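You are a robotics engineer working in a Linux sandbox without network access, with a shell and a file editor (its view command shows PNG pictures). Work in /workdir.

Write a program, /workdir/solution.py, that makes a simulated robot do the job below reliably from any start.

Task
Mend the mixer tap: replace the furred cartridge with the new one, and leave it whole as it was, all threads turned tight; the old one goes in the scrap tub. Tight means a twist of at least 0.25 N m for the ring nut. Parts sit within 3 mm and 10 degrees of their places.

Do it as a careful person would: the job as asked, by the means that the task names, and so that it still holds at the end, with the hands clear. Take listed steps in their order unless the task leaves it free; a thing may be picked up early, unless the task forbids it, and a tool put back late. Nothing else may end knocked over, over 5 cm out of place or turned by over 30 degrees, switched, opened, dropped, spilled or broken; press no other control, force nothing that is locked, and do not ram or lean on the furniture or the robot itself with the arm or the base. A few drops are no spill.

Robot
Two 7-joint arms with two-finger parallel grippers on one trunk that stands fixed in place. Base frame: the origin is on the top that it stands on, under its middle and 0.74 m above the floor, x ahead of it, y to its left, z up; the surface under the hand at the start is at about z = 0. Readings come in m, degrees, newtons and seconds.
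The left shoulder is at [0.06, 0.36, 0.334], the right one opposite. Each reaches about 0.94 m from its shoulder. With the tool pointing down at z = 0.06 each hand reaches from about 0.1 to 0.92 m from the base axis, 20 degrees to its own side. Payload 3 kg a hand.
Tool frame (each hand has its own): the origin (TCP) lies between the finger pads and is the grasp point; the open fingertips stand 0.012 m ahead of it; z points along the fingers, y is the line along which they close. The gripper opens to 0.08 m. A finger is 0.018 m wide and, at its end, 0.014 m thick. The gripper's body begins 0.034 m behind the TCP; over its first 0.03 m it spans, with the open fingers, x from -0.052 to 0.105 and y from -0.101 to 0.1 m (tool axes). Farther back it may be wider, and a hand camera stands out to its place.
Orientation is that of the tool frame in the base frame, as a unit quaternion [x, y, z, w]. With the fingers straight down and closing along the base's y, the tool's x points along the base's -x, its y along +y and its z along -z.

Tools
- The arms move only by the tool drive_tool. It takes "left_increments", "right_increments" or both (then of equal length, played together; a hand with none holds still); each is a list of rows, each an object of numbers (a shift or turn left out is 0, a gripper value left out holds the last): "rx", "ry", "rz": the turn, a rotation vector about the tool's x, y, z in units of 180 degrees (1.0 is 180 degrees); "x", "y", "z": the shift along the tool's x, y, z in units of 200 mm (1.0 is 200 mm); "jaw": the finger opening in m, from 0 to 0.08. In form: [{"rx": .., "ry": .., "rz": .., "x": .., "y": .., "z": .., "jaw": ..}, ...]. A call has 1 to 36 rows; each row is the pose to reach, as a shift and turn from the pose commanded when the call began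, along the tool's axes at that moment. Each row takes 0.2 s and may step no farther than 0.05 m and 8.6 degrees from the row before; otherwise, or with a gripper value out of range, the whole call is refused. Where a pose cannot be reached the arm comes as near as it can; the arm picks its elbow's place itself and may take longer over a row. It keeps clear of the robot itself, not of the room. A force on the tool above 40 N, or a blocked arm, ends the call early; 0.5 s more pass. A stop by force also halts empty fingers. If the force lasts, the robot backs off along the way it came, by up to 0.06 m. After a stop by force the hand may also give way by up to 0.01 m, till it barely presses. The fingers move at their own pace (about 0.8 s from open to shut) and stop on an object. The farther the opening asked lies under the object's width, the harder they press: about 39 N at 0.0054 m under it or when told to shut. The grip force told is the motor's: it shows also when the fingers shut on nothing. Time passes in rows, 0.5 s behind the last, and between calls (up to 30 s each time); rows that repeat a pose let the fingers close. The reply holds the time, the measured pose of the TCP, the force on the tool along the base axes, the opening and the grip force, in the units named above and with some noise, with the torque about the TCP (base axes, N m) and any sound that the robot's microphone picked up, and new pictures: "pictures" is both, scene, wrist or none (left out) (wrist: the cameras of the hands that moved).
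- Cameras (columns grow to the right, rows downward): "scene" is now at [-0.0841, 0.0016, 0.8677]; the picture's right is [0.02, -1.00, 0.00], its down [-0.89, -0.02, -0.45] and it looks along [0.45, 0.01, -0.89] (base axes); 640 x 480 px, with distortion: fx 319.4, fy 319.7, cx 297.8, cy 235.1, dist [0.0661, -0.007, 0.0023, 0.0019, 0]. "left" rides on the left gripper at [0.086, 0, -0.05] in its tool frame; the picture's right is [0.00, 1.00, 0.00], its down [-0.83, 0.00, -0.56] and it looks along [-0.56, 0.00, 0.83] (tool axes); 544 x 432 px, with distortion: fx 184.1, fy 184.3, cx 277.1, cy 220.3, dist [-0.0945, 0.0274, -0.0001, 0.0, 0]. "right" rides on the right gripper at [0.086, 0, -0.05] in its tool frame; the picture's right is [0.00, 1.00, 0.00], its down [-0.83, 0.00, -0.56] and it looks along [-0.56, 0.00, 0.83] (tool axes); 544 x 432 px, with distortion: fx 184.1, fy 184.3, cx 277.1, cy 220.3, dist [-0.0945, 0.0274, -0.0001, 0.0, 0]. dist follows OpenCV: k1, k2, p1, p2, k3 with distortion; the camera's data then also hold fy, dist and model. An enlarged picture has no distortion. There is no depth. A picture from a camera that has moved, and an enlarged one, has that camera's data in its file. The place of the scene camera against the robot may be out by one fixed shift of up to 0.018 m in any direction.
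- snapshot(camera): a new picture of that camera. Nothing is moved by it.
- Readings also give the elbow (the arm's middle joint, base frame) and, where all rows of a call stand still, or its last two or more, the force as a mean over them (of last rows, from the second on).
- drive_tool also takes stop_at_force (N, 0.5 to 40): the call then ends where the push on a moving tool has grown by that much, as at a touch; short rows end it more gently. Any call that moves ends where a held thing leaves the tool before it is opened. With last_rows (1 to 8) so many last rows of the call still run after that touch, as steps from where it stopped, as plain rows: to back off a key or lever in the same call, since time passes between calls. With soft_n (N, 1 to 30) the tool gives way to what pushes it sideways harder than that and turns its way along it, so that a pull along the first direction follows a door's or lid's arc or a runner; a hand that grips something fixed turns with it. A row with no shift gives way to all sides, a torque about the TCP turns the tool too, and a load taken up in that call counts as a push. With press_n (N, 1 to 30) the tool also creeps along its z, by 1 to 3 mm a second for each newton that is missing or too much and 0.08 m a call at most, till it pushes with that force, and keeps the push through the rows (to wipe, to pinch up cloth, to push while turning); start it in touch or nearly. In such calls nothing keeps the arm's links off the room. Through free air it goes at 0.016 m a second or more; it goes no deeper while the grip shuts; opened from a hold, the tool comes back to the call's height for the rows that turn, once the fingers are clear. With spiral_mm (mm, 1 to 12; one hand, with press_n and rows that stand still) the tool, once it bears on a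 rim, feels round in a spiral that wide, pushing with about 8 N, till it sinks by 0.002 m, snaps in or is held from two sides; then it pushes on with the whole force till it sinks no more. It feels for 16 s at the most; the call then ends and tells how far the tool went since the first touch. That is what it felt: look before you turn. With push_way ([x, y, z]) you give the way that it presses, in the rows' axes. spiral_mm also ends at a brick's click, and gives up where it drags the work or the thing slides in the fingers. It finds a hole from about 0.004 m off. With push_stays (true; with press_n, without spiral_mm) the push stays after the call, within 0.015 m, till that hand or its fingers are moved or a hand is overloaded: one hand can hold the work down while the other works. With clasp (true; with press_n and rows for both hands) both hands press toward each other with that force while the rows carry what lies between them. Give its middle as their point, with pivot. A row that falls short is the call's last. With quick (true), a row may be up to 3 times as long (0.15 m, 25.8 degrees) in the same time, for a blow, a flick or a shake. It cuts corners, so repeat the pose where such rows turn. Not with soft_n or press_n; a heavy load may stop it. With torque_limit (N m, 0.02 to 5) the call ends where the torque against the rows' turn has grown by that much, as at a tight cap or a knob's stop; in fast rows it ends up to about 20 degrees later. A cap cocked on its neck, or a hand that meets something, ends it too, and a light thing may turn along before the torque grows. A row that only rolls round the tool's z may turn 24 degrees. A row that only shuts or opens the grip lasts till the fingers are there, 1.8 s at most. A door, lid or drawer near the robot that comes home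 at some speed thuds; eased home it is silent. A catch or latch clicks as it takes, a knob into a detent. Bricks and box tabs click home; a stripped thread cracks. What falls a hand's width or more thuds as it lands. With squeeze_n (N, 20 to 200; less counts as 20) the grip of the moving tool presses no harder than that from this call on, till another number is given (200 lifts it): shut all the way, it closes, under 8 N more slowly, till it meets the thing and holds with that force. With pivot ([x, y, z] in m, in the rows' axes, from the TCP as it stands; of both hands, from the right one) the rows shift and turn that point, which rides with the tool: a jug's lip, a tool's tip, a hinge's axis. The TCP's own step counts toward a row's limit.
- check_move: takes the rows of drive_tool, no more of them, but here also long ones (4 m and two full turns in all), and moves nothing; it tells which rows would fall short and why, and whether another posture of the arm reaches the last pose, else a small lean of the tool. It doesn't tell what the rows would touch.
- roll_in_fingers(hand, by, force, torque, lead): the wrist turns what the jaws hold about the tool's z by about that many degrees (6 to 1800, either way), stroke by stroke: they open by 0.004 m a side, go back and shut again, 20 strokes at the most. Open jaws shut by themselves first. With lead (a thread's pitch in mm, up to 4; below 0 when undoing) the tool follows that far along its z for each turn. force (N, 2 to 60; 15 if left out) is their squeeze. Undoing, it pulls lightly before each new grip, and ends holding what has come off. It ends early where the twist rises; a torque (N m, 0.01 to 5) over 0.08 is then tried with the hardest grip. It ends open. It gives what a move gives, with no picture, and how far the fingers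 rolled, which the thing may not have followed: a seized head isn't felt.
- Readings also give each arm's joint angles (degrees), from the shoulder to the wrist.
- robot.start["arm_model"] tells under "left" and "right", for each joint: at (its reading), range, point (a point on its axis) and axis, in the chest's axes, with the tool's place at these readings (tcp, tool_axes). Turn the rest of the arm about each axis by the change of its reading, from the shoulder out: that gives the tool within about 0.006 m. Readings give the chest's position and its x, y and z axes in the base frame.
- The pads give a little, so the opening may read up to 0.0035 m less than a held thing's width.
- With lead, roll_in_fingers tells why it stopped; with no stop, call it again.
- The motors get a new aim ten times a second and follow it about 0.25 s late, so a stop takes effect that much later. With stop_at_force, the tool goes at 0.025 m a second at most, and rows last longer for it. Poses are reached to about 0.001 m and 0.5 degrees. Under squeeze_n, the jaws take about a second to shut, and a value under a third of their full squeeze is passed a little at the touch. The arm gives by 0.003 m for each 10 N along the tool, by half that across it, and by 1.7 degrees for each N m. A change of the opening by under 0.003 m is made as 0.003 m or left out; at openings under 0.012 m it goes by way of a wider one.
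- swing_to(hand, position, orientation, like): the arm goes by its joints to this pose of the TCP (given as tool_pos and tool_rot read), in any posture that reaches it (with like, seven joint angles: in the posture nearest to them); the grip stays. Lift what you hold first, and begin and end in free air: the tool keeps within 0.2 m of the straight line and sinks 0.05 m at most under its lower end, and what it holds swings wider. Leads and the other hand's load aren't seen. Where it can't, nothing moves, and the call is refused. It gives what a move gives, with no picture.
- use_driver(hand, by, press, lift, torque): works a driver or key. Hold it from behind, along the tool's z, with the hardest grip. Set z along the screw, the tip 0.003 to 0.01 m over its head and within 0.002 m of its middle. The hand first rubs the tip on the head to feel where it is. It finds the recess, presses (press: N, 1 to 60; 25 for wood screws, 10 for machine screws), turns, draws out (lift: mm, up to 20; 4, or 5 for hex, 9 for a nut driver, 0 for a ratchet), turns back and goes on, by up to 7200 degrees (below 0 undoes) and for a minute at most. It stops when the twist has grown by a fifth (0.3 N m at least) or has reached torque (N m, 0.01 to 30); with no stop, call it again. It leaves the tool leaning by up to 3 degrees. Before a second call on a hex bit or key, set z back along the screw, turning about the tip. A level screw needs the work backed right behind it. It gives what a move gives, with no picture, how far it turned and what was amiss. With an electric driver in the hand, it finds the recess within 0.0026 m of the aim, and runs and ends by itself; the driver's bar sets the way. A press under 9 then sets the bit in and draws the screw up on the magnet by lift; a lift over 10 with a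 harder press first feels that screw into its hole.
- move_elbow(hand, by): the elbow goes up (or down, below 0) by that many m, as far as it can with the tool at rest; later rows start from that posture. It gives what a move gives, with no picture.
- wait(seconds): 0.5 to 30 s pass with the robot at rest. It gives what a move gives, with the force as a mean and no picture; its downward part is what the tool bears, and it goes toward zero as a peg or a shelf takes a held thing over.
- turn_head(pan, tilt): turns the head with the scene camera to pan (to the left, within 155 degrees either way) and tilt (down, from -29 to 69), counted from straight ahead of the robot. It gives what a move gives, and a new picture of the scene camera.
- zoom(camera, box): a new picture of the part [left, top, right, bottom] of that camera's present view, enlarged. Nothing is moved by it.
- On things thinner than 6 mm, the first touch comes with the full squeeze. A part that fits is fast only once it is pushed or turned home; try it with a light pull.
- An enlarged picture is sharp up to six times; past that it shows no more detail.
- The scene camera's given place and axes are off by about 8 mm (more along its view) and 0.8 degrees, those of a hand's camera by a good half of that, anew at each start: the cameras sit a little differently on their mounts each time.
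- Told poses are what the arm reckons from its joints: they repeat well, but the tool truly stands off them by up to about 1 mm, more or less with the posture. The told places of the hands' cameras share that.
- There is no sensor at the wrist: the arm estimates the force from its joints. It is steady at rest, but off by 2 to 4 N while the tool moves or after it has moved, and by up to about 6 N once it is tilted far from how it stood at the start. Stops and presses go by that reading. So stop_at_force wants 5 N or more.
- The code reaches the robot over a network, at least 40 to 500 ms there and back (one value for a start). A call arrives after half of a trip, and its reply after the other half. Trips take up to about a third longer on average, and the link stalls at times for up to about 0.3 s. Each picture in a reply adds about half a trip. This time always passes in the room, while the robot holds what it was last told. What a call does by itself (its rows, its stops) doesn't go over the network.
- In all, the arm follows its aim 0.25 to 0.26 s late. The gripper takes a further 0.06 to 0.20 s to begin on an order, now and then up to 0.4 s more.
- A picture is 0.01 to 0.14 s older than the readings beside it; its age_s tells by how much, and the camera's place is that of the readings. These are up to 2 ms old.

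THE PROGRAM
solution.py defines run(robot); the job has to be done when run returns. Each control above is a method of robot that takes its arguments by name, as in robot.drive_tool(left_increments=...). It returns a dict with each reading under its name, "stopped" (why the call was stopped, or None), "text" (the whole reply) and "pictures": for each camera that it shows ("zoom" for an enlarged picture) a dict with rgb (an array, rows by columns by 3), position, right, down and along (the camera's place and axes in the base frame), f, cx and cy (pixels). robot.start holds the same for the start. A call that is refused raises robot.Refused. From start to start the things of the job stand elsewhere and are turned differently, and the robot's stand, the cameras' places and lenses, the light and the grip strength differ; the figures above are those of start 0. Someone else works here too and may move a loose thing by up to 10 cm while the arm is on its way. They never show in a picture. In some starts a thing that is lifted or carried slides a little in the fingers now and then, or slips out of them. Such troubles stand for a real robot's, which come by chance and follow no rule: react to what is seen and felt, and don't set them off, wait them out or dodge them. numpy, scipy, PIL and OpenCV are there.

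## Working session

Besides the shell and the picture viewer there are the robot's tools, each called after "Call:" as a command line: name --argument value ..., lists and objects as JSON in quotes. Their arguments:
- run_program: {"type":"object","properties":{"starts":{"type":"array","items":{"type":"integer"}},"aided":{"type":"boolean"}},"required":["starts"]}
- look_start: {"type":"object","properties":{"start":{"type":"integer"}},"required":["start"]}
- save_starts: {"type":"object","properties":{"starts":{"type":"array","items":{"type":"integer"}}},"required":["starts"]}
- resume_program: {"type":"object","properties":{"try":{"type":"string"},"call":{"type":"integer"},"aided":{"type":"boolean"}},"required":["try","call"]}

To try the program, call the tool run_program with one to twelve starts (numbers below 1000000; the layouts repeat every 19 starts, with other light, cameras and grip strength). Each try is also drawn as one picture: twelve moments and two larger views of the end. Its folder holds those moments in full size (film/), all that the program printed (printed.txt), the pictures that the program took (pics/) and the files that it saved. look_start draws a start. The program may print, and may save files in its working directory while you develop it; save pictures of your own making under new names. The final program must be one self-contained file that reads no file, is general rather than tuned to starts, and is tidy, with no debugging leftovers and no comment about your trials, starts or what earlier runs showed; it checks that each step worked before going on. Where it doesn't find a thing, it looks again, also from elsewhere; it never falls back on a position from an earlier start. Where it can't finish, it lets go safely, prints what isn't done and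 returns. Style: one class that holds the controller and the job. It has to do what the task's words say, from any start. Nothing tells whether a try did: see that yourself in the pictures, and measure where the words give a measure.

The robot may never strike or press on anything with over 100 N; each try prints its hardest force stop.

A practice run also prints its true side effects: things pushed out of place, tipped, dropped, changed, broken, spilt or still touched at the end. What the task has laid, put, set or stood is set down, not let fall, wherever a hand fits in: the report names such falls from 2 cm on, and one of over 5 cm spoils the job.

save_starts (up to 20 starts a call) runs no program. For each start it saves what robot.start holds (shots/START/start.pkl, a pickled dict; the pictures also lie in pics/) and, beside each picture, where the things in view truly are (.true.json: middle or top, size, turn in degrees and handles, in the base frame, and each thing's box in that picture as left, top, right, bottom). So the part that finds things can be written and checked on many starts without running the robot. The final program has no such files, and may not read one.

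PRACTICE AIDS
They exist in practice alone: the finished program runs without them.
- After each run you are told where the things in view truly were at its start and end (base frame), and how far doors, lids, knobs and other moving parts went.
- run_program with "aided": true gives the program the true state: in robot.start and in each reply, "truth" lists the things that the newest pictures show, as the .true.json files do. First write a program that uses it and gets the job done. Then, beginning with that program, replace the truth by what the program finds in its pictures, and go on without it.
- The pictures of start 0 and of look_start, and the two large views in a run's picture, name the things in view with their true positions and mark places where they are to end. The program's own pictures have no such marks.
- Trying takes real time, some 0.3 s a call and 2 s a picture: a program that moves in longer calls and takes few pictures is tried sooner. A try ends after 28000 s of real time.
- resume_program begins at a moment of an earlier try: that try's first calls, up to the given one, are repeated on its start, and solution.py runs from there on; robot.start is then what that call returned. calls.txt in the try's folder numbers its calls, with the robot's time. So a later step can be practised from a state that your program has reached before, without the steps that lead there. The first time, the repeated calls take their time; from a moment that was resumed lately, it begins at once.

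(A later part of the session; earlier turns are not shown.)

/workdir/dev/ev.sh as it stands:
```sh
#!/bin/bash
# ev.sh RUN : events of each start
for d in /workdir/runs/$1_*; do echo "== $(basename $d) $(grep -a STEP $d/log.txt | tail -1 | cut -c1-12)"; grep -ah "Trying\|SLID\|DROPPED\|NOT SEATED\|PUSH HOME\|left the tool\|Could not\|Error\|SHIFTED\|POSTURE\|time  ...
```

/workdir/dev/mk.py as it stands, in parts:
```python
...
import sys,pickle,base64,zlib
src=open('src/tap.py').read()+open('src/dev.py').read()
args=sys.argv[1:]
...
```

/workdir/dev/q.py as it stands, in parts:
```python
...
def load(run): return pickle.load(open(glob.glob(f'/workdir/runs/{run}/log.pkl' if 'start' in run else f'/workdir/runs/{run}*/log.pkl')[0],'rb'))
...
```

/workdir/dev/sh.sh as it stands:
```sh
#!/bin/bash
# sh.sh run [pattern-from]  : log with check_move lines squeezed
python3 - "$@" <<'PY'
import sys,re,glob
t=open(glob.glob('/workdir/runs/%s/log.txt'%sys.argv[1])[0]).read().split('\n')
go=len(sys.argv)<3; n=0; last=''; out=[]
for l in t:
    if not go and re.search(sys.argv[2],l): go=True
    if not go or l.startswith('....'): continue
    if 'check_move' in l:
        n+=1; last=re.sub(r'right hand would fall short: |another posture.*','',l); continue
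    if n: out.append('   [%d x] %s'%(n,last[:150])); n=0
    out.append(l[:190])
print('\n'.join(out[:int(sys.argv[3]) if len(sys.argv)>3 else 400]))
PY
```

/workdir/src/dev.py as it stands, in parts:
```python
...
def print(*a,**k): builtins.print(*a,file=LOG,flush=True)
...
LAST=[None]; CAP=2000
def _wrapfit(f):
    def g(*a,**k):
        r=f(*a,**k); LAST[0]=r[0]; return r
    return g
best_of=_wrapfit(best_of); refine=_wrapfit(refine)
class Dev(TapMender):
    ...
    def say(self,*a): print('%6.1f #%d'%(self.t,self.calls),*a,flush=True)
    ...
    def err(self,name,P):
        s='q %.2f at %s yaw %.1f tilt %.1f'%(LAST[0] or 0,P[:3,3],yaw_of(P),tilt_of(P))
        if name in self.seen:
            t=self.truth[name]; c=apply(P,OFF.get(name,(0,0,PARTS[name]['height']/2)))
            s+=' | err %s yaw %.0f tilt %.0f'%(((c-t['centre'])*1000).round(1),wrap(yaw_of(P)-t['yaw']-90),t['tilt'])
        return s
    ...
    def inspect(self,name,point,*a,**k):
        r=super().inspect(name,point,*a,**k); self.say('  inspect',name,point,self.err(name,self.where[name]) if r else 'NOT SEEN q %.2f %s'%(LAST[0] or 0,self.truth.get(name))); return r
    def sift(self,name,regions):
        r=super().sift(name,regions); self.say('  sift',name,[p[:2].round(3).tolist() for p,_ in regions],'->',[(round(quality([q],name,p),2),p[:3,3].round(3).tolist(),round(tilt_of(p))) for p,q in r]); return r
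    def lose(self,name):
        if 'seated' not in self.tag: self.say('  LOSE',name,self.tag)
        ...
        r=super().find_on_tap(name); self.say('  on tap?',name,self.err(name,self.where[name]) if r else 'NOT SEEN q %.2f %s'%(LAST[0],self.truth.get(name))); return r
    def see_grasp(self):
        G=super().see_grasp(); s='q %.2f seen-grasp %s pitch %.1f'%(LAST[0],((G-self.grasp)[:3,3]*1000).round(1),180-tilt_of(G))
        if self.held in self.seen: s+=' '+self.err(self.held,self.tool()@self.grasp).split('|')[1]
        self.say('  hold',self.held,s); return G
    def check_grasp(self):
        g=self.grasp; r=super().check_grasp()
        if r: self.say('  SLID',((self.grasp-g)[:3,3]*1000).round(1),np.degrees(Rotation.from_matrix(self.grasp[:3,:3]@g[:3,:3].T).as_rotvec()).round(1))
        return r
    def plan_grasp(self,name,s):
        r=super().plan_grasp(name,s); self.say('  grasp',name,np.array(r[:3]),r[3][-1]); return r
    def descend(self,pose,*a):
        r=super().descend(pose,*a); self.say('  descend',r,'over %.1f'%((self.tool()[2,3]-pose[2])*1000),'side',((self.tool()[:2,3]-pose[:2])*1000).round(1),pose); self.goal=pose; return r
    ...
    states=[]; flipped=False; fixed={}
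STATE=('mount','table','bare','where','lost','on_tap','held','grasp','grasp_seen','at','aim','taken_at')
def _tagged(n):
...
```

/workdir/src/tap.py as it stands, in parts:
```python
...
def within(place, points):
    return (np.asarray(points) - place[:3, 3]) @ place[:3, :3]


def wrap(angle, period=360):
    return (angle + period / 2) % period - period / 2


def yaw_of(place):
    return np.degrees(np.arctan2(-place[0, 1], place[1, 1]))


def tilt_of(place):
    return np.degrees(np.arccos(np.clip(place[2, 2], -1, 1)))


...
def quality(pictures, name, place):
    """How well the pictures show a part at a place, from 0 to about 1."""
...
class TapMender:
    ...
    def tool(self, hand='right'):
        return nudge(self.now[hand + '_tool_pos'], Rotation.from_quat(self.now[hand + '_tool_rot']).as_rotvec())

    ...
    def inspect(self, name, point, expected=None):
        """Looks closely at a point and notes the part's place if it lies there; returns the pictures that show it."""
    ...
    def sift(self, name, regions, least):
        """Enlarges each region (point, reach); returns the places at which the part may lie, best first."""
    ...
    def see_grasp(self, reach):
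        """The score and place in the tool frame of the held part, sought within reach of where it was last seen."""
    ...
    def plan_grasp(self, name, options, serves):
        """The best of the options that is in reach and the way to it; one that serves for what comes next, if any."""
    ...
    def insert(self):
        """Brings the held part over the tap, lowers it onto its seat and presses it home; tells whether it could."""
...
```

```bash
cd /workdir; python - <<'E'
s=open('src/dev.py').read()
s=s.replace('''    def sift(self,name,regions):
        r=super().sift(name,regions); self.say('  sift',name,[p[:2].round(3).tolist() for p,_ in regions],'->',[(round(quality([q],name,p),2),p[:3,3].round(3).tolist(),round(tilt_of(p))) for p,q in r]); return r
''','''    def sift(self,name,regions,least):
        self.ids=[]; IDS.clear(); r=super().sift(name,regions,least); self.say('  sift',name,[p[:2].round(3).tolist() for p,_ in regions],np.round(IDS,2),'->',[(p[:3,3].round(3).tolist(),round(tilt_of(p))) for p in r]); return r
''')
s=s.replace('''best_of=_wrapfit(best_of); refine=_wrapfit(refine)''','''best_of=_wrapfit(best_of); refine=_wrapfit(refine); with_lug=_wrapfit(with_lug); IDS=[]
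_identify=identify
def identify(*a):
    r=_identify(*a); IDS.append(r[0]); return r''')
s=s.replace('''    def see_grasp(self):
        G=super().see_grasp(); s='q %.2f seen-grasp %s pitch %.1f'%(LAST[0],((G-self.grasp)[:3,3]*1000).round(1),180-tilt_of(G))
        if self.held in self.seen: s+=' '+self.err(self.held,self.tool()@self.grasp).split('|')[1]
        self.say('  hold',self.held,s); return G
''','''    def see_grasp(self,reach):
        q,G=super().see_grasp(reach); s='q %.2f seen-grasp %s pitch %.1f'%(q,((G-self.grasp)[:3,3]*1000).round(1),180-tilt_of(G))
        if self.held in self.seen: s+=' '+self.err(self.held,self.tool()@self.grasp).split('|')[1]
        self.say('  hold',self.held,s); return q,G
''')
s=s.replace('''        if r: self.say('  SLID',''','''        if r is None: self.say('  GRASP UNSEEN')
        if r: self.say('  SLID %.1f'%(r*1000),''')
s=s.replace('''    def plan_grasp(self,name,s):
        r=super().plan_grasp(name,s); self.say('  grasp',name,np.array(r[:3]),r[3][-1]); return r
''','''    def plan_grasp(self,name,o,s):
        self.say('  options',name,len(o),np.round(o[:3],3).tolist()); r=super().plan_grasp(name,o,s); self.say('  grasp',name,np.array(r[:3]),r[3][-1]); return r
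    def in_the_way(self,name,o):
        r=super().in_the_way(name,o)
        if r: self.say('  IN THE WAY',r,'of',name)
        return r
''')
s=s.replace("STATE=('mount','table','bare','where','lost','on_tap','held','grasp','grasp_seen','at','aim','taken_at')","STATE=('mount','table','bare','where','lost','on_tap','held','grasp','grasp_seen','at','aim','taken_at','held_width','tried','way_back')")
s=s.replace("r=super().inspect(name,point,*a,**k); self.say('  inspect',name,point,self.err(name,self.where[name]) if r else","IDS.clear(); r=super().inspect(name,point,*a,**k); self.say('  inspect',name,point,np.round(IDS,2),self.err(name,self.where[name]) if r else")
open('src/dev.py','w').write(s)
E
sed -i 's/grep -ah "Trying/grep -ah "UNSEEN\\|IN THE WAY\\|Trying/' dev/ev.sh
python dev/mk.py; python -c "import ast;ast.parse(open('solution.py').read())"; python -m pyflakes src/tap.py 2>&1 | head; diff <(sed -n '/def pick/,/def rise/p' src/tap_v2.py) <(sed -n '/def pick/,/def rise/p' src/tap.py)
```

```text
python3.13: No module named pyflakes
4c4,10
<         turn, lean, opening, way = self.plan_grasp(name, serves)
---
>         options = self.grasps(name)
>         other = self.in_the_way(name, options)
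>         if other:
>             self.pick(other)
>             self.park()
>             pictures, options = self.find(name), self.grasps(name)
>         turn, lean, opening, way = self.plan_grasp(name, options, serves)
17c23,25
<         if abs(self.jaws(0, 1) - PARTS[name]['width']) > 0.003:
---
>         self.held_width = self.jaws(0, 1)
>         grasp, width = squeezed(name, np.linalg.inv(self.tool()) @ place)
>         if abs(self.held_width - width) > 0.003:
21,24c29
<             place = self.tool() @ np.linalg.inv(tool_frame(pose)) @ place
<         self.grasp = np.linalg.inv(self.tool()) @ place
<         self.grasp[1, 3] -= apply(self.grasp, (0, 0, PARTS[name]['waist']))[1]
<         self.held, self.grasp_seen, self.taken_at = name, self.grasp, pose[:2]
---
>         self.held, self.grasp, self.grasp_seen, self.taken_at, self.tried = name, grasp, grasp, pose[:2], []
28c33,35
<         self.grasp_seen = self.see_grasp()
---
>         score, seen = self.see_grasp(0)
>         if score > GOOD:
>             self.grasp_seen = seen
```

Call:
run_program --starts '[200,201,202,203]' --aided true

```text
start 200: the program ran to its end; ended at 1048 s after 581 calls; force stops 0; side effects: none; picture: runs/039_start200/film.png
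truly, at the start (base frame, m): new cartridge middle [0.262, -0.143, 0.04], turned -176.0 degrees; dome cover middle [0.355, 0.1, 0.135], turned -90.0 degrees; mixer handle middle [0.318, 0.1, 0.174], turned -90.0 degrees; scrap tub top [0.168, 0.101, 0.004], turned 51.0 degrees; leaflet middle [0.562, 0.225, 0.133], turned -80.0 degrees
truly, at the end (base frame, m): new cartridge middle [0.354, 0.1, 0.134], turned -90.0 degrees; dome cover middle [0.355, 0.1, 0.135], turned -84.0 degrees; mixer handle middle [0.318, 0.1, 0.174], turned -90.0 degrees; furred cartridge middle [0.155, 0.107, 0.044], turned 46.0 degrees; scrap tub top [0.168, 0.101, 0.004], turned 51.0 degrees; leaflet middle [0.562, 0.225, 0.133], turned -80.0 degrees; scrap tub middle [0.168, 0.101, 0.02], turned 51.0 degrees
The tap is whole again with the new cartridge in it, and the old one is in the tub.

start 201: the program ran to its end; ended at 1436 s after 830 calls; force stops 0; side effects: none; picture: runs/039_start201/film.png
truly, at the start (base frame, m): new cartridge middle [0.229, -0.035, 0.04], turned -63.0 degrees; dome cover middle [0.355, 0.1, 0.135], turned -90.0 degrees; mixer handle middle [0.318, 0.1, 0.174], turned -90.0 degrees; scrap tub top [0.346, -0.23, 0.004], turned -105.0 degrees; leaflet middle [0.617, 0.112, 0.133], turned -87.0 degrees
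truly, at the end (base frame, m): stem adapter middle [0.295, 0.169, 0.008], turned 28.0 degrees; dome cover middle [0.355, 0.1, 0.135], turned -90.0 degrees; mixer handle middle [0.348, -0.094, 0.018], turned -90.0 degrees; furred cartridge middle [0.355, -0.227, 0.044], turned -66.0 degrees; scrap tub top [0.346, -0.23, 0.004], turned -105.0 degrees; leaflet middle [0.617, 0.112, 0.133], turned -87.0 degrees
Could not fit the adapter: the fingers cannot get at the adapter. Not done: fit the adapter, fit the handle, draw the hand clear.

start 202: the program ran to its end; ended at 914 s after 607 calls; force stops 0; side effects: none; picture: runs/039_start202/film.png
truly, at the start (base frame, m): new cartridge middle [0.391, 0.034, 0.04], turned -160.0 degrees; dome cover middle [0.305, 0.15, 0.135], turned -90.0 degrees; mixer handle middle [0.268, 0.15, 0.174], turned -90.0 degrees; scrap tub top [0.273, -0.126, 0.004], turned 32.0 degrees; leaflet middle [0.58, 0.042, 0.133], turned -97.0 degrees
truly, at the end (base frame, m): new cartridge middle [0.304, 0.15, 0.134], turned -88.0 degrees; dome cover middle [0.305, 0.15, 0.135], turned -93.0 degrees; mixer handle middle [0.268, 0.151, 0.174], turned -91.0 degrees; furred cartridge middle [0.269, -0.13, 0.044], turned -37.0 degrees; scrap tub top [0.273, -0.126, 0.004], turned 32.0 degrees; leaflet middle [0.58, 0.042, 0.133], turned -97.0 degrees; scrap tub middle [0.273, -0.126, 0.02], turned 32.0 degrees
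The tap is whole again with the new cartridge in it, and the old one is in the tub.

start 203: the program ran to its end; ended at 839 s after 530 calls; force stops 0; side effects: none; picture: runs/039_start203/film.png
truly, at the start (base frame, m): new cartridge middle [0.401, -0.079, 0.04], turned 92.0 degrees; dome cover middle [0.355, 0.1, 0.135], turned -90.0 degrees; mixer handle middle [0.318, 0.1, 0.174], turned -90.0 degrees; scrap tub top [0.203, -0.086, 0.004], turned 128.0 degrees; leaflet middle [0.585, 0.085, 0.133], turned -79.0 degrees
truly, at the end (base frame, m): new cartridge middle [0.354, 0.1, 0.134], turned -93.0 degrees; dome cover middle [0.355, 0.1, 0.135], turned -89.0 degrees; mixer handle middle [0.318, 0.1, 0.174], turned -90.0 degrees; furred cartridge middle [0.205, -0.084, 0.044], turned -28.0 degrees; scrap tub top [0.203, -0.086, 0.004], turned 128.0 degrees; leaflet middle [0.585, 0.085, 0.133], turned -79.0 degrees; scrap tub middle [0.203, -0.086, 0.02], turned 128.0 degrees
The tap is whole again with the new cartridge in it, and the old one is in the tub.
```

```bash
cd /workdir; dev/ev.sh 039 170; dev/sh.sh 039_start201 'STEP put_on adapter' 120
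```

```text
== 039_start200 1044.5 #580 
 773.3 #410   SLID 5.2 [-0.  -0.1  5.3] [-0.   0.3  0. ]
 781.1 #415   SLID 1.0 [0.5 0.2 1. ] [0.  1.2 0. ]
== 039_start201 1256.0 #686 
 161.6 #99       drive_tool stopped in row 19 : the held thing left the tool; the commanded pose is now the measured one z 0.061 F [0.1, 2.4, 1.4] w 0.0
Trying again: the adapter slipped out of the fingers.
 477.9 #251       drive_tool stopped in row 4 : the held thing left the tool; the commanded pose is now the measured one z 0.167 F [0.7, 3.1, 3.1] w 0.0088
Trying again: the old cartridge slipped out of the fingers.
Trying again: the ring is no longer where it was.
 993.0 #521   SLID 1.1 [ 1.2 -0.2  0.2] [-0.   0.6  0. ]
1114.9 #594   SLID 0.7 [-0.8  0.   1.2] [-0.   3.5 -0. ]
1169.1 #629   SLID 3.9 [-0.6 -0.   4.2] [0. 1. 0.]
1289.3 #707   SLID 0.8 [-2.7 -0.1  2.6] [-0.   0.1  0. ]
1319.8 #727   NOT SEATED adapter 
Trying again: the fingers cannot get at the adapter.
Trying again: the fingers cannot get at the adapter.
Trying again: the fingers cannot get at the adapter.
Trying again: the fingers cannot get at the adapter.
Trying again: the fingers cannot get at the adapter.
Trying again: the fingers cannot get at the adapter.
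Trying again: the fingers cannot get at the adapter.
Trying again: the fingers cannot get at the adapter.
Could not fit the adapter: the fingers cannot get at the adapter. Not done: fit the adapter, fit the handle, draw the hand clear.
== 039_start202  911.1 #606 
 152.0 #117       drive_tool stopped in row 21 : the held thing left the tool; the commanded pose is now the measured one z 0.0592 F [0.9, -0.2, -0.4] w 0.0
Trying again: the ring slipped out of the fingers.
 173.3 #134   POSTURE True drive_tool [-49.3, -34.8, 109.4, 120.5, 41.2, 54.4, 36.7] ['pick']
 377.7 #250   SLID 0.8 [-0.1 -0.   0.8] [ 0.   0.1 -0. ]
 420.6 #278   POSTURE False drive_tool [-15.2, -35.9, 79.2, 166.6, 62.9, 40.4, -41.7] ['set_down']
 424.7 #282   POSTURE True drive_tool [-70.7, -44.2, 114.3, 114.0, 50.0, 56.6, -31.3] ['pick', 'inspect']
 684.2 #428   POSTURE False drive_tool [-93.3, 6.1, 97.3, 157.5, -15.2, 24.3, 10.7] ['pick', 'inspect']
 687.8 #432   POSTURE True drive_tool [-124.3, 21.1, 117.9, 170.9, -46.1, 26.7, 30.9] ['pick', 'inspect']
Trying again: the dome is no longer where it was.
== 039_start203  835.7 #529 
1256.0 #686 STEP put_on adapter
1261.9 #690   inspect adapter [ 0.5273 -0.1981  0.    ] [] q 0.80 at [ 0.5273 -0.1981  0.0012] yaw 53.8 tilt 3.8 | err [-0.3  0.2  1.1] yaw -0 tilt 0
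1261.9 #690   options adapter 8 [[11.38, 0.0, 0.0, 0.039], [51.38, 0.0, 0.0, 0.023], [64.047, 0.0, 15.0, 0.039]]
1261.9 #691   grasp adapter [0.     0.     0.0392] [ 0.5282 -0.1975  0.0577 53.7506 -0.    ]
1268.5 #694   look adapter q 0.74 at [ 0.5272 -0.1981  0.0001] yaw 53.8 tilt 3.8 | err [-0.4  0.2  0. ] yaw -0 tilt 0
1277.9 #700   hold adapter q 0.71 seen-grasp [ 0.7  0.3 -0.5] pitch 0.6  err [-0.4  0.3  0. ] yaw -0 tilt 0
1289.3 #707   hold adapter q 0.70 seen-grasp [-2.1  0.2  2.1] pitch 0.6  err [0.1 0.2 1.4] yaw -1 tilt 4
1289.3 #707   SLID 0.8 [-2.7 -0.1  2.6] [-0.   0.1  0. ]
1293.4 #711   hold adapter q 0.71 seen-grasp [-0.6  0.3  0.1] pitch 0.2  err [ 2.4  0.3 -1. ] yaw -1 tilt 4
1302.2 #716       drive_tool stopped in row 7 : force z 0.1913 F [0.1, 1.9, 0.1] w 0.0146
1302.2 #716   descend True over 9.4 side [ 0.5 -0. ] [ 0.3516  0.1002  0.1819  0.7204 -3.7169]
1306.2 #717       drive_tool stopped in row 15 : force z 0.1912 F [1.0, 4.6, 1.7] w 0.0146
1306.2 #717   pressed by 0.1 of 9.4 [1.0, 4.6, 1.7]
1307.9 #718       drive_tool heard: thud z 0.1912 F [0.7, 5.3, 0.0] w 0.0384
1319.8 #727   on tap? adapter NOT SEEN q 0.28 {'name': 'stem adapter', 'centre': [0.295, 0.169, 0.008], 'size': [0.015, 0.015, 0.016], 'yaw': 28.0, 'tilt': 90, 'foot_top_z': [0.0, 0.015]}
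1319.8 #727   NOT SEATED adapter 
1330.6 #735   on tap? adapter NOT SEEN q 0.30 {'name': 'stem adapter', 'centre': [0.295, 0.169, 0.008], 'size': [0.015, 0.015, 0.016], 'yaw': 28.0, 'tilt': 90, 'foot_top_z': [0.0, 0.015]}
1335.5 #743   sift adapter [[0.285, 0.17], [0.35, 0.165], [0.43, 0.09], [0.405, 0.05]] [0.51 0.36 0.34 0.27] -> [([0.293, 0.17, 0.0], 0), ([0.353, 0.163, 0.042], 90), ([0.406, 0.097, 0.016],
1355.9 #753   inspect adapter [0.2928 0.1703 0.    ] [0.68 0.67] q 0.67 at [0.295  0.1773 0.0074] yaw -91.8 tilt 90.0 | err [-0.3  0.3 -0.6] yaw 150 tilt 90
1361.3 #757   inspect adapter [0.2947 0.1693 0.    ] [] q 0.68 at [0.2952 0.1773 0.0074] yaw -91.3 tilt 90.0 | err [ 0.1  0.3 -0.6] yaw 151 tilt 90
1361.3 #757   options adapter 1 [[1403.544, -150.0, 45.0, 0.045]]
   [2 x] 1361.3 #759       check_move row 24, 25, 26 (row 24: the arm would meet the other arm; short by 0.022 m and 2.0 degrees; 
Trying again: the fingers cannot get at the adapter.
1368.7 #764   inspect adapter [0.2951 0.1693 0.    ] [] q 0.66 at [0.2951 0.1773 0.0074] yaw -91.1 tilt 90.0 | err [-0.1  0.3 -0.6] yaw 151 tilt 90
1368.7 #764   options adapter 1 [[1393.102, -150.0, 45.0, 0.045]]
   [2 x] 1368.7 #766       check_move row 24, 25, 26 (row 24: the arm would meet the other arm; short by 0.022 m and 2.0 degrees; 
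Trying again: the fingers cannot get at the adapter.
1381.2 #775   inspect adapter [0.2949 0.1693 0.    ] [0.72 0.62] q 0.67 at [0.2947 0.1772 0.0087] yaw -91.6 tilt 90.0 | err [-0.4  0.2  0.6] yaw 150 tilt 90
1381.2 #775   options adapter 1 [[1404.269, -150.0, 45.0, 0.045]]
   [2 x] 1381.2 #777       check_move row 24, 25, 26 (row 24: the arm would meet the other arm; short by 0.022 m and 2.0 degrees; 
Trying again: the fingers cannot get at the adapter.
1393.2 #782   inspect adapter [0.2946 0.1692 0.    ] [] q 0.73 at [0.295  0.1772 0.0087] yaw -91.9 tilt 90.0 | err [-0.3  0.2  0.6] yaw 150 tilt 90
1393.2 #782   options adapter 3 [[1425.069, -150.0, 45.0, 0.045], [2081.089, -135.0, 45.0, 0.046], [2121.089, -135.0, 45.0, 0.03]]
   [6 x] 1393.2 #788       check_move row 23, 24, 25, 26 (row 23: the arm would meet the other arm; short by 0.006 m and 1.0 degrees; 
Trying again: the fingers cannot get at the adapter.
1402.3 #793   inspect adapter [0.2947 0.1692 0.    ] [] q 0.77 at [0.2947 0.1769 0.0087] yaw -92.1 tilt 90.0 | err [-0.6 -0.1  0.6] yaw 150 tilt 90
1402.3 #793   options adapter 3 [[1453.362, -150.0, 45.0, 0.045], [2039.686, -135.0, 45.0, 0.046], [2079.686, -135.0, 45.0, 0.03]]
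   [6 x] 1402.3 #799       check_move row 23, 24, 25, 26 (row 23: the arm would meet the other arm; short by 0.006 m and 1.0 degrees; 
Trying again: the fingers cannot get at the adapter.
1411.5 #804   inspect adapter [0.2944 0.1689 0.    ] [] q 0.75 at [0.2948 0.1773 0.0087] yaw -92.3 tilt 90.0 | err [-0.5  0.3  0.6] yaw 150 tilt 90
1411.5 #804   options adapter 3 [[1431.81, -150.0, 45.0, 0.045], [2019.418, -135.0, 45.0, 0.046], [2059.418, -135.0, 45.0, 0.03]]
   [6 x] 1411.5 #810       check_move row 23, 24, 25, 26 (row 23: the arm would meet the other arm; short by 0.006 m and 1.0 degrees; 
Trying again: the fingers cannot get at the adapter.
1420.8 #815   inspect adapter [0.2945 0.1693 0.    ] [] q 0.74 at [0.2946 0.1773 0.0087] yaw -91.9 tilt 90.0 | err [-0.6  0.3  0.6] yaw 150 tilt 90
1420.8 #815   options adapter 3 [[1413.089, -150.0, 45.0, 0.045], [2049.583, -135.0, 45.0, 0.046], [2089.583, -135.0, 45.0, 0.03]]
   [6 x] 1420.8 #821       check_move row 23, 24, 25, 26 (row 23: the arm would meet the other arm; short by 0.007 m and 1.0 degrees; 
Trying again: the fingers cannot get at the adapter.
1430.5 #826   inspect adapter [0.2944 0.1693 0.    ] [] q 0.69 at [0.2953 0.1773 0.0087] yaw -92.2 tilt 90.0 | err [0.1 0.3 0.6] yaw 150 tilt 90
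1430.5 #826   options adapter 1 [[1422.266, -150.0, 45.0, 0.045]]
   [2 x] 1430.5 #828       check_move row 24, 25, 26 (row 24: the arm would meet the other arm; short by 0.022 m and 2.0 degrees; 
Trying again: the fingers cannot get at the adapter.
Could not fit the adapter: the fingers cannot get at the adapter. Not done: fit the adapter, fit the handle, draw the hand clear.
real 1189 s cpu 73 s
```

```bash
cd /workdir; cat > dev/s1.py <<'E'
import pickle,glob,numpy as np,sys
sys.path.insert(0,'src')
import tap
from tap import *
np.set_printoptions(precision=1,suppress=True,linewidth=200)
for f in sorted(glob.glob('runs/0[23]*/log.pkl')):
    try: L=pickle.load(open(f,'rb'))
    except Exception as e: continue
    last=None
    for d in L:
        h=d.get('held')
        if not h: last=None; continue
        if h not in d['truth']: continue
        t=d['truth'][h]
        if 'centre' not in t: continue
        c=within(d['tool'],np.array(t['centre']))*1000
        cur=(h,c,t['tilt'],wrap(t['yaw']-yaw_of(d['tool'])),180-tilt_of(d['tool']))
        if last and last[0]==h and (np.linalg.norm(c-last[1])>1.6 or abs((cur[2]-cur[4])-(last[2]-last[4]))>1.6) and cur[4]<6:
            print(f.split('/')[1],d['call'],h,d['tag'],c-last[1],'tilt',last[2],cur[2],'tool',round(last[4],1),round(cur[4],1),'yaw %.0f'%wrap(cur[3]-last[3]))
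        last=cur
E
python dev/s1.py
```

```text
028_start9 206 nut park/set_down/watch [ 0.1 -0.1  1.6] tilt 1 0 tool 0.4 0.1 yaw 1
032_start15 220 nut park/set_down/see_grasp [-0.7 -1.5 -0.2] tilt 0 0 tool 0.1 0.0 yaw -1
032_start6 116 ring park/set_down/watch [-0.1 -1.5 -1.1] tilt 0 0 tool 0.4 0.4 yaw 0
033_start1 534 handle insert/watch [-0.9 -1.  12.2] tilt 0 0 tool 0.1 0.1 yaw 1
033_start12 97 adapter park/set_down/see_grasp [-1.  -1.3  0.6] tilt 0 0 tool 0.2 0.2 yaw 0
033_start12 224 nut park/set_down/see_grasp [-1.5 -0.7  1.1] tilt 0 0 tool 0.3 0.0 yaw 0
033_start14 329 nut insert/see_grasp [-0.1 -0.5  2.2] tilt 0 0 tool 0.2 0.4 yaw 1
033_start3 215 nut park/set_down/see_grasp [ 1.7  0.9 -1. ] tilt 0 0 tool 0.2 0.2 yaw 0
033_start3 279 new cartridge park/set_down/watch [-0.6  0.1  0.9] tilt 0 3 tool 0.1 0.6 yaw 2
033_start3 288 new cartridge park/set_down/see_grasp [-0.  -0.3  0.1] tilt 3 2 tool 0.5 2.9 yaw -0
036_start4 378 dome park/set_down/see_grasp [-0.3  0.9 -0.6] tilt 111 178 tool 61.3 5.4 yaw -28
037_start0 300 nut pick/inspect [ 78.7 152.7   7.7] tilt 0 0 tool 0.3 0.2 yaw 1
037_start0 304 nut pick/look [-189.1  -49.8  -35.4] tilt 0 0 tool 0.2 0.1 yaw -44
037_start12 349 old cartridge watch [-0.9 -1.   1.2] tilt 0 0 tool 0.5 0.5 yaw -0
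039_start200 410 dome insert/see_grasp [-0.4  0.2  5.6] tilt 0 1 tool 0.2 0.0 yaw 0
039_start203 475 adapter insert/see_grasp [ 1.6  1.  -0. ] tilt 0 0 tool 0.2 0.3 yaw 1
```

```bash
cd /workdir; dev/sh.sh 039_start201 'STEP take_off adapter' 75; dev/sh.sh 039_start202 'STEP take_off ring' 50
```

```text
 128.7 #80 STEP take_off adapter
 128.7 #80   options adapter 24 [[8.0, 0.0, 0.0, 0.039], [38.0, 90.0, 0.0, 0.039], [45.5, 0.0, 15.0, 0.039]]
 128.7 #81   grasp adapter [0.     0.     0.0389] [ 0.3549  0.1002  0.219   0.4902 -0.    ]
 135.0 #84   look adapter q 0.65 at [0.3552 0.0997 0.163 ] yaw -0.1 tilt 0.0 | err [ 0.2 -0.3  0. ] yaw -0 tilt 0
 149.8 #94   hold adapter q 0.76 seen-grasp [-1.   0.2  0.6] pitch 1.1  err [-0.1 -0.3 -0. ] yaw 0 tilt 0
 161.6 #99       drive_tool stopped in row 19 : the held thing left the tool; the commanded pose is now the measured one z 0.061 F [0.1, 2.4, 1.4] w 0.0
Trying again: the adapter slipped out of the fingers.
 171.0 #109   sift adapter [[0.53, -0.2], [0.36, -0.25], [0.255, -0.05], [0.41, -0.295]] [0.61 0.35 0.39 0.39] -> [([0.527, -0.198, 0.0], 0), ([0.376, -0.304, 0.007], 90), ([0.278, -0.089, 0
 190.7 #119   inspect adapter [ 0.5266 -0.1978  0.    ] [0.66 0.64] q 0.74 at [ 0.5269 -0.1984  0.0012] yaw 54.1 tilt 3.8 | err [-0.7 -0.1  1.1] yaw 0 tilt 0
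 190.7 #119 STEP take_off ring
 190.7 #119   options ring 152 [[5.0, 0.0, 0.0, 0.048], [10.0, -15.0, 0.0, 0.048], [10.0, 15.0, 0.0, 0.048]]
 190.7 #120   grasp ring [0.     0.     0.0484] [ 0.3549  0.1002  0.206   0.4902 -0.    ]
 202.2 #123   look ring q 0.69 at [0.3548 0.1003 0.153 ] yaw 0.5 tilt 0.0 | err [-0.2  0.3  0. ] yaw 0 tilt 0
 210.0 #128   hold ring q 0.64 seen-grasp [-0.1  0.2 -0.3] pitch 0.3  err [-0.1  0.4  0. ] yaw 0 tilt 0
 226.6 #137   hold ring q 0.80 seen-grasp [ 0.3  0.2 -0.5] pitch 0.7  err [-0.4 -0.3  0. ] yaw 0 tilt 0
 233.2 #139       drive_tool stopped in row 9 : force z 0.0136 F [-0.9, 1.4, 1.4] w 0.0241
 233.2 #139   descend True over -0.1 side [1.1 0.3] [ 0.52   -0.275   0.0137  0.6879 -0.1167]
 236.9 #142   look ring q 0.92 at [ 0.5209 -0.2749  0.    ] yaw 0.6 tilt 0.3 | err [-0.1  0.1 -0. ] yaw 1 tilt 0
 236.9 #142 STEP take_off dome
 236.9 #142   options dome 152 [[17.0, 0.0, 0.0, 0.08], [22.0, -15.0, 0.0, 0.08], [22.0, 15.0, 0.0, 0.08]]
 236.9 #143   grasp dome [0.     0.     0.0798] [ 0.3549  0.1002  0.192   0.4902 -0.    ]
 244.8 #146   look dome q 0.61 at [0.3551 0.1003 0.118 ] yaw 0.5 tilt 0.0 | err [0.1 0.3 0. ] yaw 0 tilt 0
 257.9 #154   hold dome q 0.63 seen-grasp [ 0.2  0.2 -0.4] pitch 0.2  err [-0.1  0.  -0. ] yaw 0 tilt 0
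 260.5 #155       drive_tool heard: pop z 0.155 F [-1.2, 2.2, -0.9] w 0.0547
 272.0 #161   hold dome q 0.70 seen-grasp [ 0.2  0.2 -0.4] pitch 0.1  err [-0.6  0.3 -0.5] yaw 0 tilt 0
 278.2 #163       drive_tool stopped in row 8 : force z 0.025 F [-0.3, 0.4, 2.7] w 0.0547
 278.2 #163   descend True over -0.2 side [2.  1.5] [ 0.625  -0.275   0.0252  0.573   0.1146]
 282.2 #166   look dome q 0.75 at [ 0.6264 -0.2734  0.    ] yaw 0.5 tilt 0.1 | err [ 0.3  0.6 -0. ] yaw 0 tilt 0
 282.2 #166 STEP take_off nut
 282.2 #166   options nut 152 [[7.25, 0.0, 0.0, 0.073], [12.25, -15.0, 0.0, 0.072], [12.25, 15.0, 0.0, 0.072]]
 282.2 #167   grasp nut [0.     0.     0.0726] [ 0.3549  0.1002  0.1818  0.4902 -0.    ]
 290.2 #170   look nut q 0.66 at [0.3548 0.1001 0.1268] yaw 0.5 tilt 0.0 | err [-0.2  0.1  0. ] yaw 0 tilt 0
 434.0 #229   hold nut q 0.63 seen-grasp [ 0.5  0.3 -0.7] pitch 0.5  err [ 0.   0.5 -0.7] yaw 39 tilt 0
 449.8 #237   hold nut q 0.74 seen-grasp [ 0.2  0.2 -0.5] pitch 0.3  err [-0.3  0.5  0. ] yaw 39 tilt 0
 456.2 #239       drive_tool stopped in row 9 : force z 0.015 F [-1.0, 2.6, 1.4] w 0.0476
 456.2 #239   descend True over -0.5 side [1.1 0.3] [ 0.46   -0.35    0.0155  0.6875 -0.    ]
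 460.0 #242   look nut q 0.86 at [ 0.4611 -0.3494  0.    ] yaw 0.7 tilt 0.4 | err [0.1 0.6 0.2] yaw 39 tilt 0
 460.0 #242 STEP scrap old cartridge
 460.0 #242   options old cartridge 152 [[39.5, 0.0, 0.0, 0.049], [44.5, -15.0, 0.0, 0.049], [44.5, 15.0, 0.0, 0.049]]
 460.0 #243   grasp old cartridge [0.    0.    0.049] [ 0.3549  0.1002  0.2143  0.4902 -0.    ]
 467.9 #246   look old cartridge q 0.75 at [0.3548 0.1004 0.0953] yaw 0.3 tilt 0.0 | err [ 0.5  0.4 -0.2] yaw 0 tilt 0
 475.2 #250   hold old cartridge q 0.76 seen-grasp [0.1 0.1 0.3] pitch 0.4  err [ 0.6  0.2 -0.2] yaw 0 tilt 0
 477.9 #251       drive_tool stopped in row 4 : the held thing left the tool; the commanded pose is now the measured one z 0.167 F [0.7, 3.1, 3.1] w 0.0088
Trying again: the old cartridge slipped out of the fingers.
 492.4 #261   on tap? old cartridge q 0.68 at [0.355  0.1001 0.0952] yaw -0.2 tilt 0.0 | err [-0.3  0.1 -0.3] yaw -0 tilt 0
 492.4 #261   options old cartridge 152 [[39.5, 0.0, 0.0, 0.049], [44.5, -15.0, 0.0, 0.049], [44.5, 15.0, 0.0, 0.049]]
 492.4 #262   grasp old cartridge [0.    0.    0.049] [ 0.355   0.1001  0.2142 -0.2478 -0.    ]
 500.4 #265   look old cartridge q 0.73 at [0.3549 0.1003 0.0952] yaw 0.1 tilt 0.0 | err [-0.4  0.2 -0.3] yaw 0 tilt 0
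 509.2 #270   hold old cartridge q 0.75 seen-grasp [-0.5  0.1  0.5] pitch 0.3  err [-0.4  0.1 -0.2] yaw 0 tilt 0
 520.8 #277   hold old cartridge q 0.92 seen-grasp [-0.   0.1  0.4] pitch 0.7  err [-0.1 -0.   0.3] yaw -0 tilt 0
 526.7 #283   hold old cartridge q 0.89 seen-grasp [0.2 0.1 0.3] pitch 0.9  err [ 0.  -0.4 -0.1] yaw -0 tilt 0
 533.9 #286       drive_tool stopped in row 9 : force z 0.0625 F [-1.3, 3.1, 1.4] w 0.0238
 533.9 #286   descend True over 0.3 side [0.8 0.5] [ 0.3561 -0.2268  0.0622 24.2296 -0.114 ]
 537.9 #290   look old cartridge q 0.95 at [ 0.357  -0.2263  0.0043] yaw 24.0 tilt 0.1 | err [ 0.8  0.2 -0.2] yaw -0 tilt 0
 537.9 #290 STEP put_on new cartridge
 544.4 #294   inspect new cartridge [ 0.2316 -0.0345  0.    ] [] q 0.75 at [ 0.2305 -0.0338  0.    ] yaw 27.4 tilt 0.0 | err [ 0.3  0.6 -0.5] yaw 0 tilt 0
 544.4 #294   options new cartridge 132 [[43.425, 0.0, 0.0, 0.049], [44.5, 15.0, 0.0, 0.049], [49.5, 30.0, 0.0, 0.049]]
 544.4 #295   grasp new cartridge [0.    0.    0.049] [ 0.2305 -0.0338  0.119  27.4279 -0.    ]
 550.0 #298   look new cartridge q 0.77 at [ 0.2305 -0.0338  0.0005] yaw 27.2 tilt 0.0 | err [ 0.3  0.6 -0. ] yaw 0 tilt 0
 557.5 #302   hold new cartridge q 0.71 seen-grasp [-1.   0.2  0.5] pitch 0.3  err [ 0.3 -0.4 -0. ] yaw 0 tilt 0
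 567.3 #309   hold new cartridge q 0.73 seen-grasp [-0.5  0.1  0.7] pitch 0.4  err [-0.   0.2  1. ] yaw 1 tilt 0
 575.8 #311       drive_tool stopped in row 24 : force z 0.1539 F [-1.6, 3.0, 1.5] w 0.0238
 575.8 #311   descend True over 0.4 side [ 0.5 -0.1] [ 0.3548  0.1002  0.1535  0.3275 -0.1383]
 579.5 #312       drive_tool stopped in row 14 : force z 0.1529 F [0.6, 3.4, -0.6] w 0.0238
 579.5 #312   pressed by 1.0 of 0.4 [0.6, 3.4, -0.6]
 596.0 #324   on tap? new cartridge q 0.70 at [0.3548 0.1005 0.0955] yaw -0.1 tilt 0.0 | err [0.5 0.5 0. ] yaw -0 tilt 0
 596.0 #324   SEATED new cartridge [-0.1  0.3  0.2]
 596.0 #324 STEP put_on nut
 603.8 #328   inspect nut [ 0.4611 -0.3494  0.    ] [] q 0.97 at [ 0.4616 -0.3491  0.    ] yaw 0.7 tilt 0.4 | err [0.6 0.9 0.2] yaw 39 tilt 0
 603.8 #328   options nut 118 [[30.089, 0.0, 0.0, 0.073], [43.042, -15.0, 0.0, 0.072], [44.418, 15.0, 0.0, 0.073]]
 603.8 #329   grasp nut [0.     0.     0.0727] [ 0.4615 -0.3491  0.055   0.7188 -0.    ]
 610.6 #332   look nut q 0.91 at [ 0.4615 -0.3491 -0.0003] yaw 0.7 tilt 0.4 | err [ 0.5  0.9 -0. ] yaw 39 tilt 0
 622.0 #339   hold nut q 0.80 seen-grasp [ 0.5  0.2 -0.4] pitch 0.2  err [ 0.5 -0.2 -0. ] yaw 40 tilt 0
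 634.4 #346   hold nut q 0.75 seen-grasp [ 0.3  0.2 -0.3] pitch 0.1  err [-0.2 -0.3 -0.4] yaw 39 tilt 0
 647.3 #351       drive_tool stopped in row 27 : force z 0.1463 F [-0.7, 2.1, 1.3] w 0.0476
 130.2 #103 STEP take_off ring
 130.2 #103   options ring 152 [[5.0, 0.0, 0.0, 0.048], [10.0, -15.0, 0.0, 0.048], [10.0, 15.0, 0.0, 0.048]]
 130.2 #104   grasp ring [0.     0.     0.0484] [ 0.3048  0.15    0.206   0.1989 -0.    ]
 136.3 #107   look ring q 0.70 at [0.305  0.1501 0.153 ] yaw 0.2 tilt 0.0 | err [-0.   0.1  0. ] yaw 0 tilt 0
 142.3 #112   hold ring q 0.61 seen-grasp [ 0.4  0.4 -0.5] pitch 0.1  err [-0.2  0.3 -0. ] yaw 0 tilt 0
 152.0 #117       drive_tool stopped in row 21 : the held thing left the tool; the commanded pose is now the measured one z 0.0592 F [0.9, -0.2, -0.4] w 0.0
Trying again: the ring slipped out of the fingers.
 159.7 #124   sift ring [[0.415, -0.22], [0.46, -0.125]] [0.77] -> [([0.418, -0.218, 0.0], 0)]
 168.1 #132   inspect ring [ 0.4176 -0.2179  0.    ] [0.69 0.87] q 0.87 at [ 0.4182 -0.2174  0.    ] yaw -0.0 tilt 0.0 | err [0.2 0.6 0. ] yaw 7 tilt 0
 168.1 #132 STEP take_off dome
 168.1 #132   options dome 152 [[17.0, 0.0, 0.0, 0.08], [22.0, -15.0, 0.0, 0.08], [22.0, 15.0, 0.0, 0.08]]
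 168.1 #133   grasp dome [0.     0.     0.0798] [ 0.3048  0.15    0.192   0.1989 -0.    ]
 173.3 #134   POSTURE True drive_tool [-49.3, -34.8, 109.4, 120.5, 41.2, 54.4, 36.7] ['pick']
 176.8 #138   look dome q 0.61 at [0.3052 0.1502 0.118 ] yaw 0.2 tilt 0.0 | err [0.2 0.2 0. ] yaw 0 tilt 0
 185.4 #145   hold dome q 0.61 seen-grasp [-0.2  0.3 -0.4] pitch 0.5  err [-0.2  0.2  0. ] yaw 0 tilt 0
 187.3 #146       drive_tool heard: pop z 0.1554 F [-0.1, -0.4, -1.0] w 0.055
 196.9 #152   hold dome q 0.71 seen-grasp [-0.1  0.3 -0.4] pitch 0.3  err [ 0.2  0.5 -0.7] yaw 0 tilt 0
 202.1 #154       drive_tool stopped in row 9 : force z 0.0245 F [0.7, 1.5, 1.7] w 0.055
 202.1 #154   descend True over -0.4 side [-2.2  0.1] [ 0.37   -0.32    0.0249  0.      0.1146]
 205.5 #157   look dome q 0.74 at [ 0.3676 -0.3196  0.    ] yaw 0.2 tilt 0.1 | err [-0.4  0.4 -0. ] yaw 0 tilt 0
 205.5 #157 STEP take_off nut
 205.5 #157   options nut 152 [[7.25, 0.0, 0.0, 0.073], [12.25, -15.0, 0.0, 0.072], [12.25, 15.0, 0.0, 0.072]]
 205.5 #158   grasp nut [0.     0.     0.0726] [ 0.3048  0.15    0.1818  0.1989 -0.    ]
 214.6 #163   look nut q 0.67 at [0.3048 0.1502 0.1268] yaw 0.2 tilt 0.0 | err [-0.2  0.2  0. ] yaw 0 tilt 0
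 362.4 #240   hold nut q 0.63 seen-grasp [0.5 0.2 0.1] pitch 0.1  err [0.3 0.3 0.2] yaw 44 tilt 0
 377.7 #250   hold nut q 0.76 seen-grasp [0.4 0.2 1. ] pitch 0.0  err [-0.1  0.6  1.6] yaw 41 tilt 0
 377.7 #250   SLID 0.8 [-0.1 -0.   0.8] [ 0.   0.1 -0. ]
 382.7 #252       drive_tool stopped in row 8 : force z 0.0167 F [0.3, 0.3, 0.1] w 0.0473
 382.7 #252   descend True over 1.6 side [ 0.3 -0.1] [ 0.475  -0.32    0.0151  0.2292  0.0002]
 385.6 #255   look nut q 0.85 at [ 0.4751 -0.3175  0.    ] yaw 0.2 tilt 0.3 | err [0.1 0.6 0.2] yaw 40 tilt 0
 385.6 #255 STEP scrap old cartridge
 385.6 #255   options old cartridge 152 [[39.5, 0.0, 0.0, 0.049], [44.5, -15.0, 0.0, 0.049], [44.5, 15.0, 0.0, 0.049]]
 385.6 #256   grasp old cartridge [0.    0.    0.049] [ 0.3048  0.15    0.2143  0.1989 -0.    ]
 394.8 #261   look old cartridge q 0.77 at [0.3051 0.1504 0.0953] yaw 0.4 tilt 0.0 | err [ 0.8  0.4 -0.2] yaw 0 tilt 0
 401.9 #266   hold old cartridge q 0.81 seen-grasp [-0.5  0.3 -0.1] pitch 0.1  err [ 0.5 -0.2 -0.2] yaw 0 tilt 0
 410.5 #273   hold old cartridge q 0.95 seen-grasp [-1.   0.3 -0.1] pitch 0.5  err [ 0.4 -0.2  0.4] yaw 0 tilt 0
 415.9 #276       drive_tool stopped in row 7 : force z 0.0627 F [-0.1, -1.2, 1.3] w 0.0235
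 415.9 #276   descend True over 0.5 side [-2.5 -0.2] [ 0.2727 -0.1291  0.0622 47.3414  0.0002]
 420.6 #278   POSTURE False drive_tool [-15.2, -35.9, 79.2, 166.6, 62.9, 40.4, -41.7] ['set_down']
 420.6 #280   look old cartridge q 0.95 at [ 0.27   -0.1292  0.0045] yaw 53.5 tilt 0.1 | err [ 0.3 -0.2  0. ] yaw 1 tilt 0
 420.6 #280 STEP put_on new cartridge
 424.7 #282   POSTURE True drive_tool [-70.7, -44.2, 114.3, 114.0, 50.0, 56.6, -31.3] ['pick', 'inspect']
 428.2 #286   inspect new cartridge [0.3913 0.0329 0.    ] [] q 0.81 at [0.3911 0.0322 0.    ] yaw -69.4 tilt 0.0 | err [-0.3 -0.6 -0.5] yaw 1 tilt 0
 428.2 #286   options new cartridge 126 [[57.298, 45.0, 0.0, 0.049], [59.5, 60.0, 0.0, 0.049], [66.698, -45.0, 0.0, 0.049]]
 428.2 #287   grasp new cartridge [45.      0.      0.0489] [  0.3911   0.0322   0.119  -24.3984  -0.    ]
 436.1 #292   look new cartridge q 0.73 at [0.3912 0.0324 0.0004] yaw -71.1 tilt 0.0 | err [-0.2 -0.3 -0.1] yaw -1 tilt 0
 446.4 #300   hold new cartridge q 0.64 seen-grasp [-0.8  0.2  0.3] pitch 0.8  err [-0.3 -0.5 -0.1] yaw -1 tilt 0
 454.5 #307   hold new cartridge q 0.70 seen-grasp [-0.8  0.2  0.3] pitch 0.7  err [ 0.  -0.2  0.9] yaw -2 tilt 0
 463.6 #312       drive_tool stopped in row 18 : force z 0.1682 F [0.6, -0.7, -1.5] w 0.0235
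 466.2 #313   descend True over 0.2 side [0.5 0.4] [ 0.305   0.1501  0.1529 45.265   0.1375]
```

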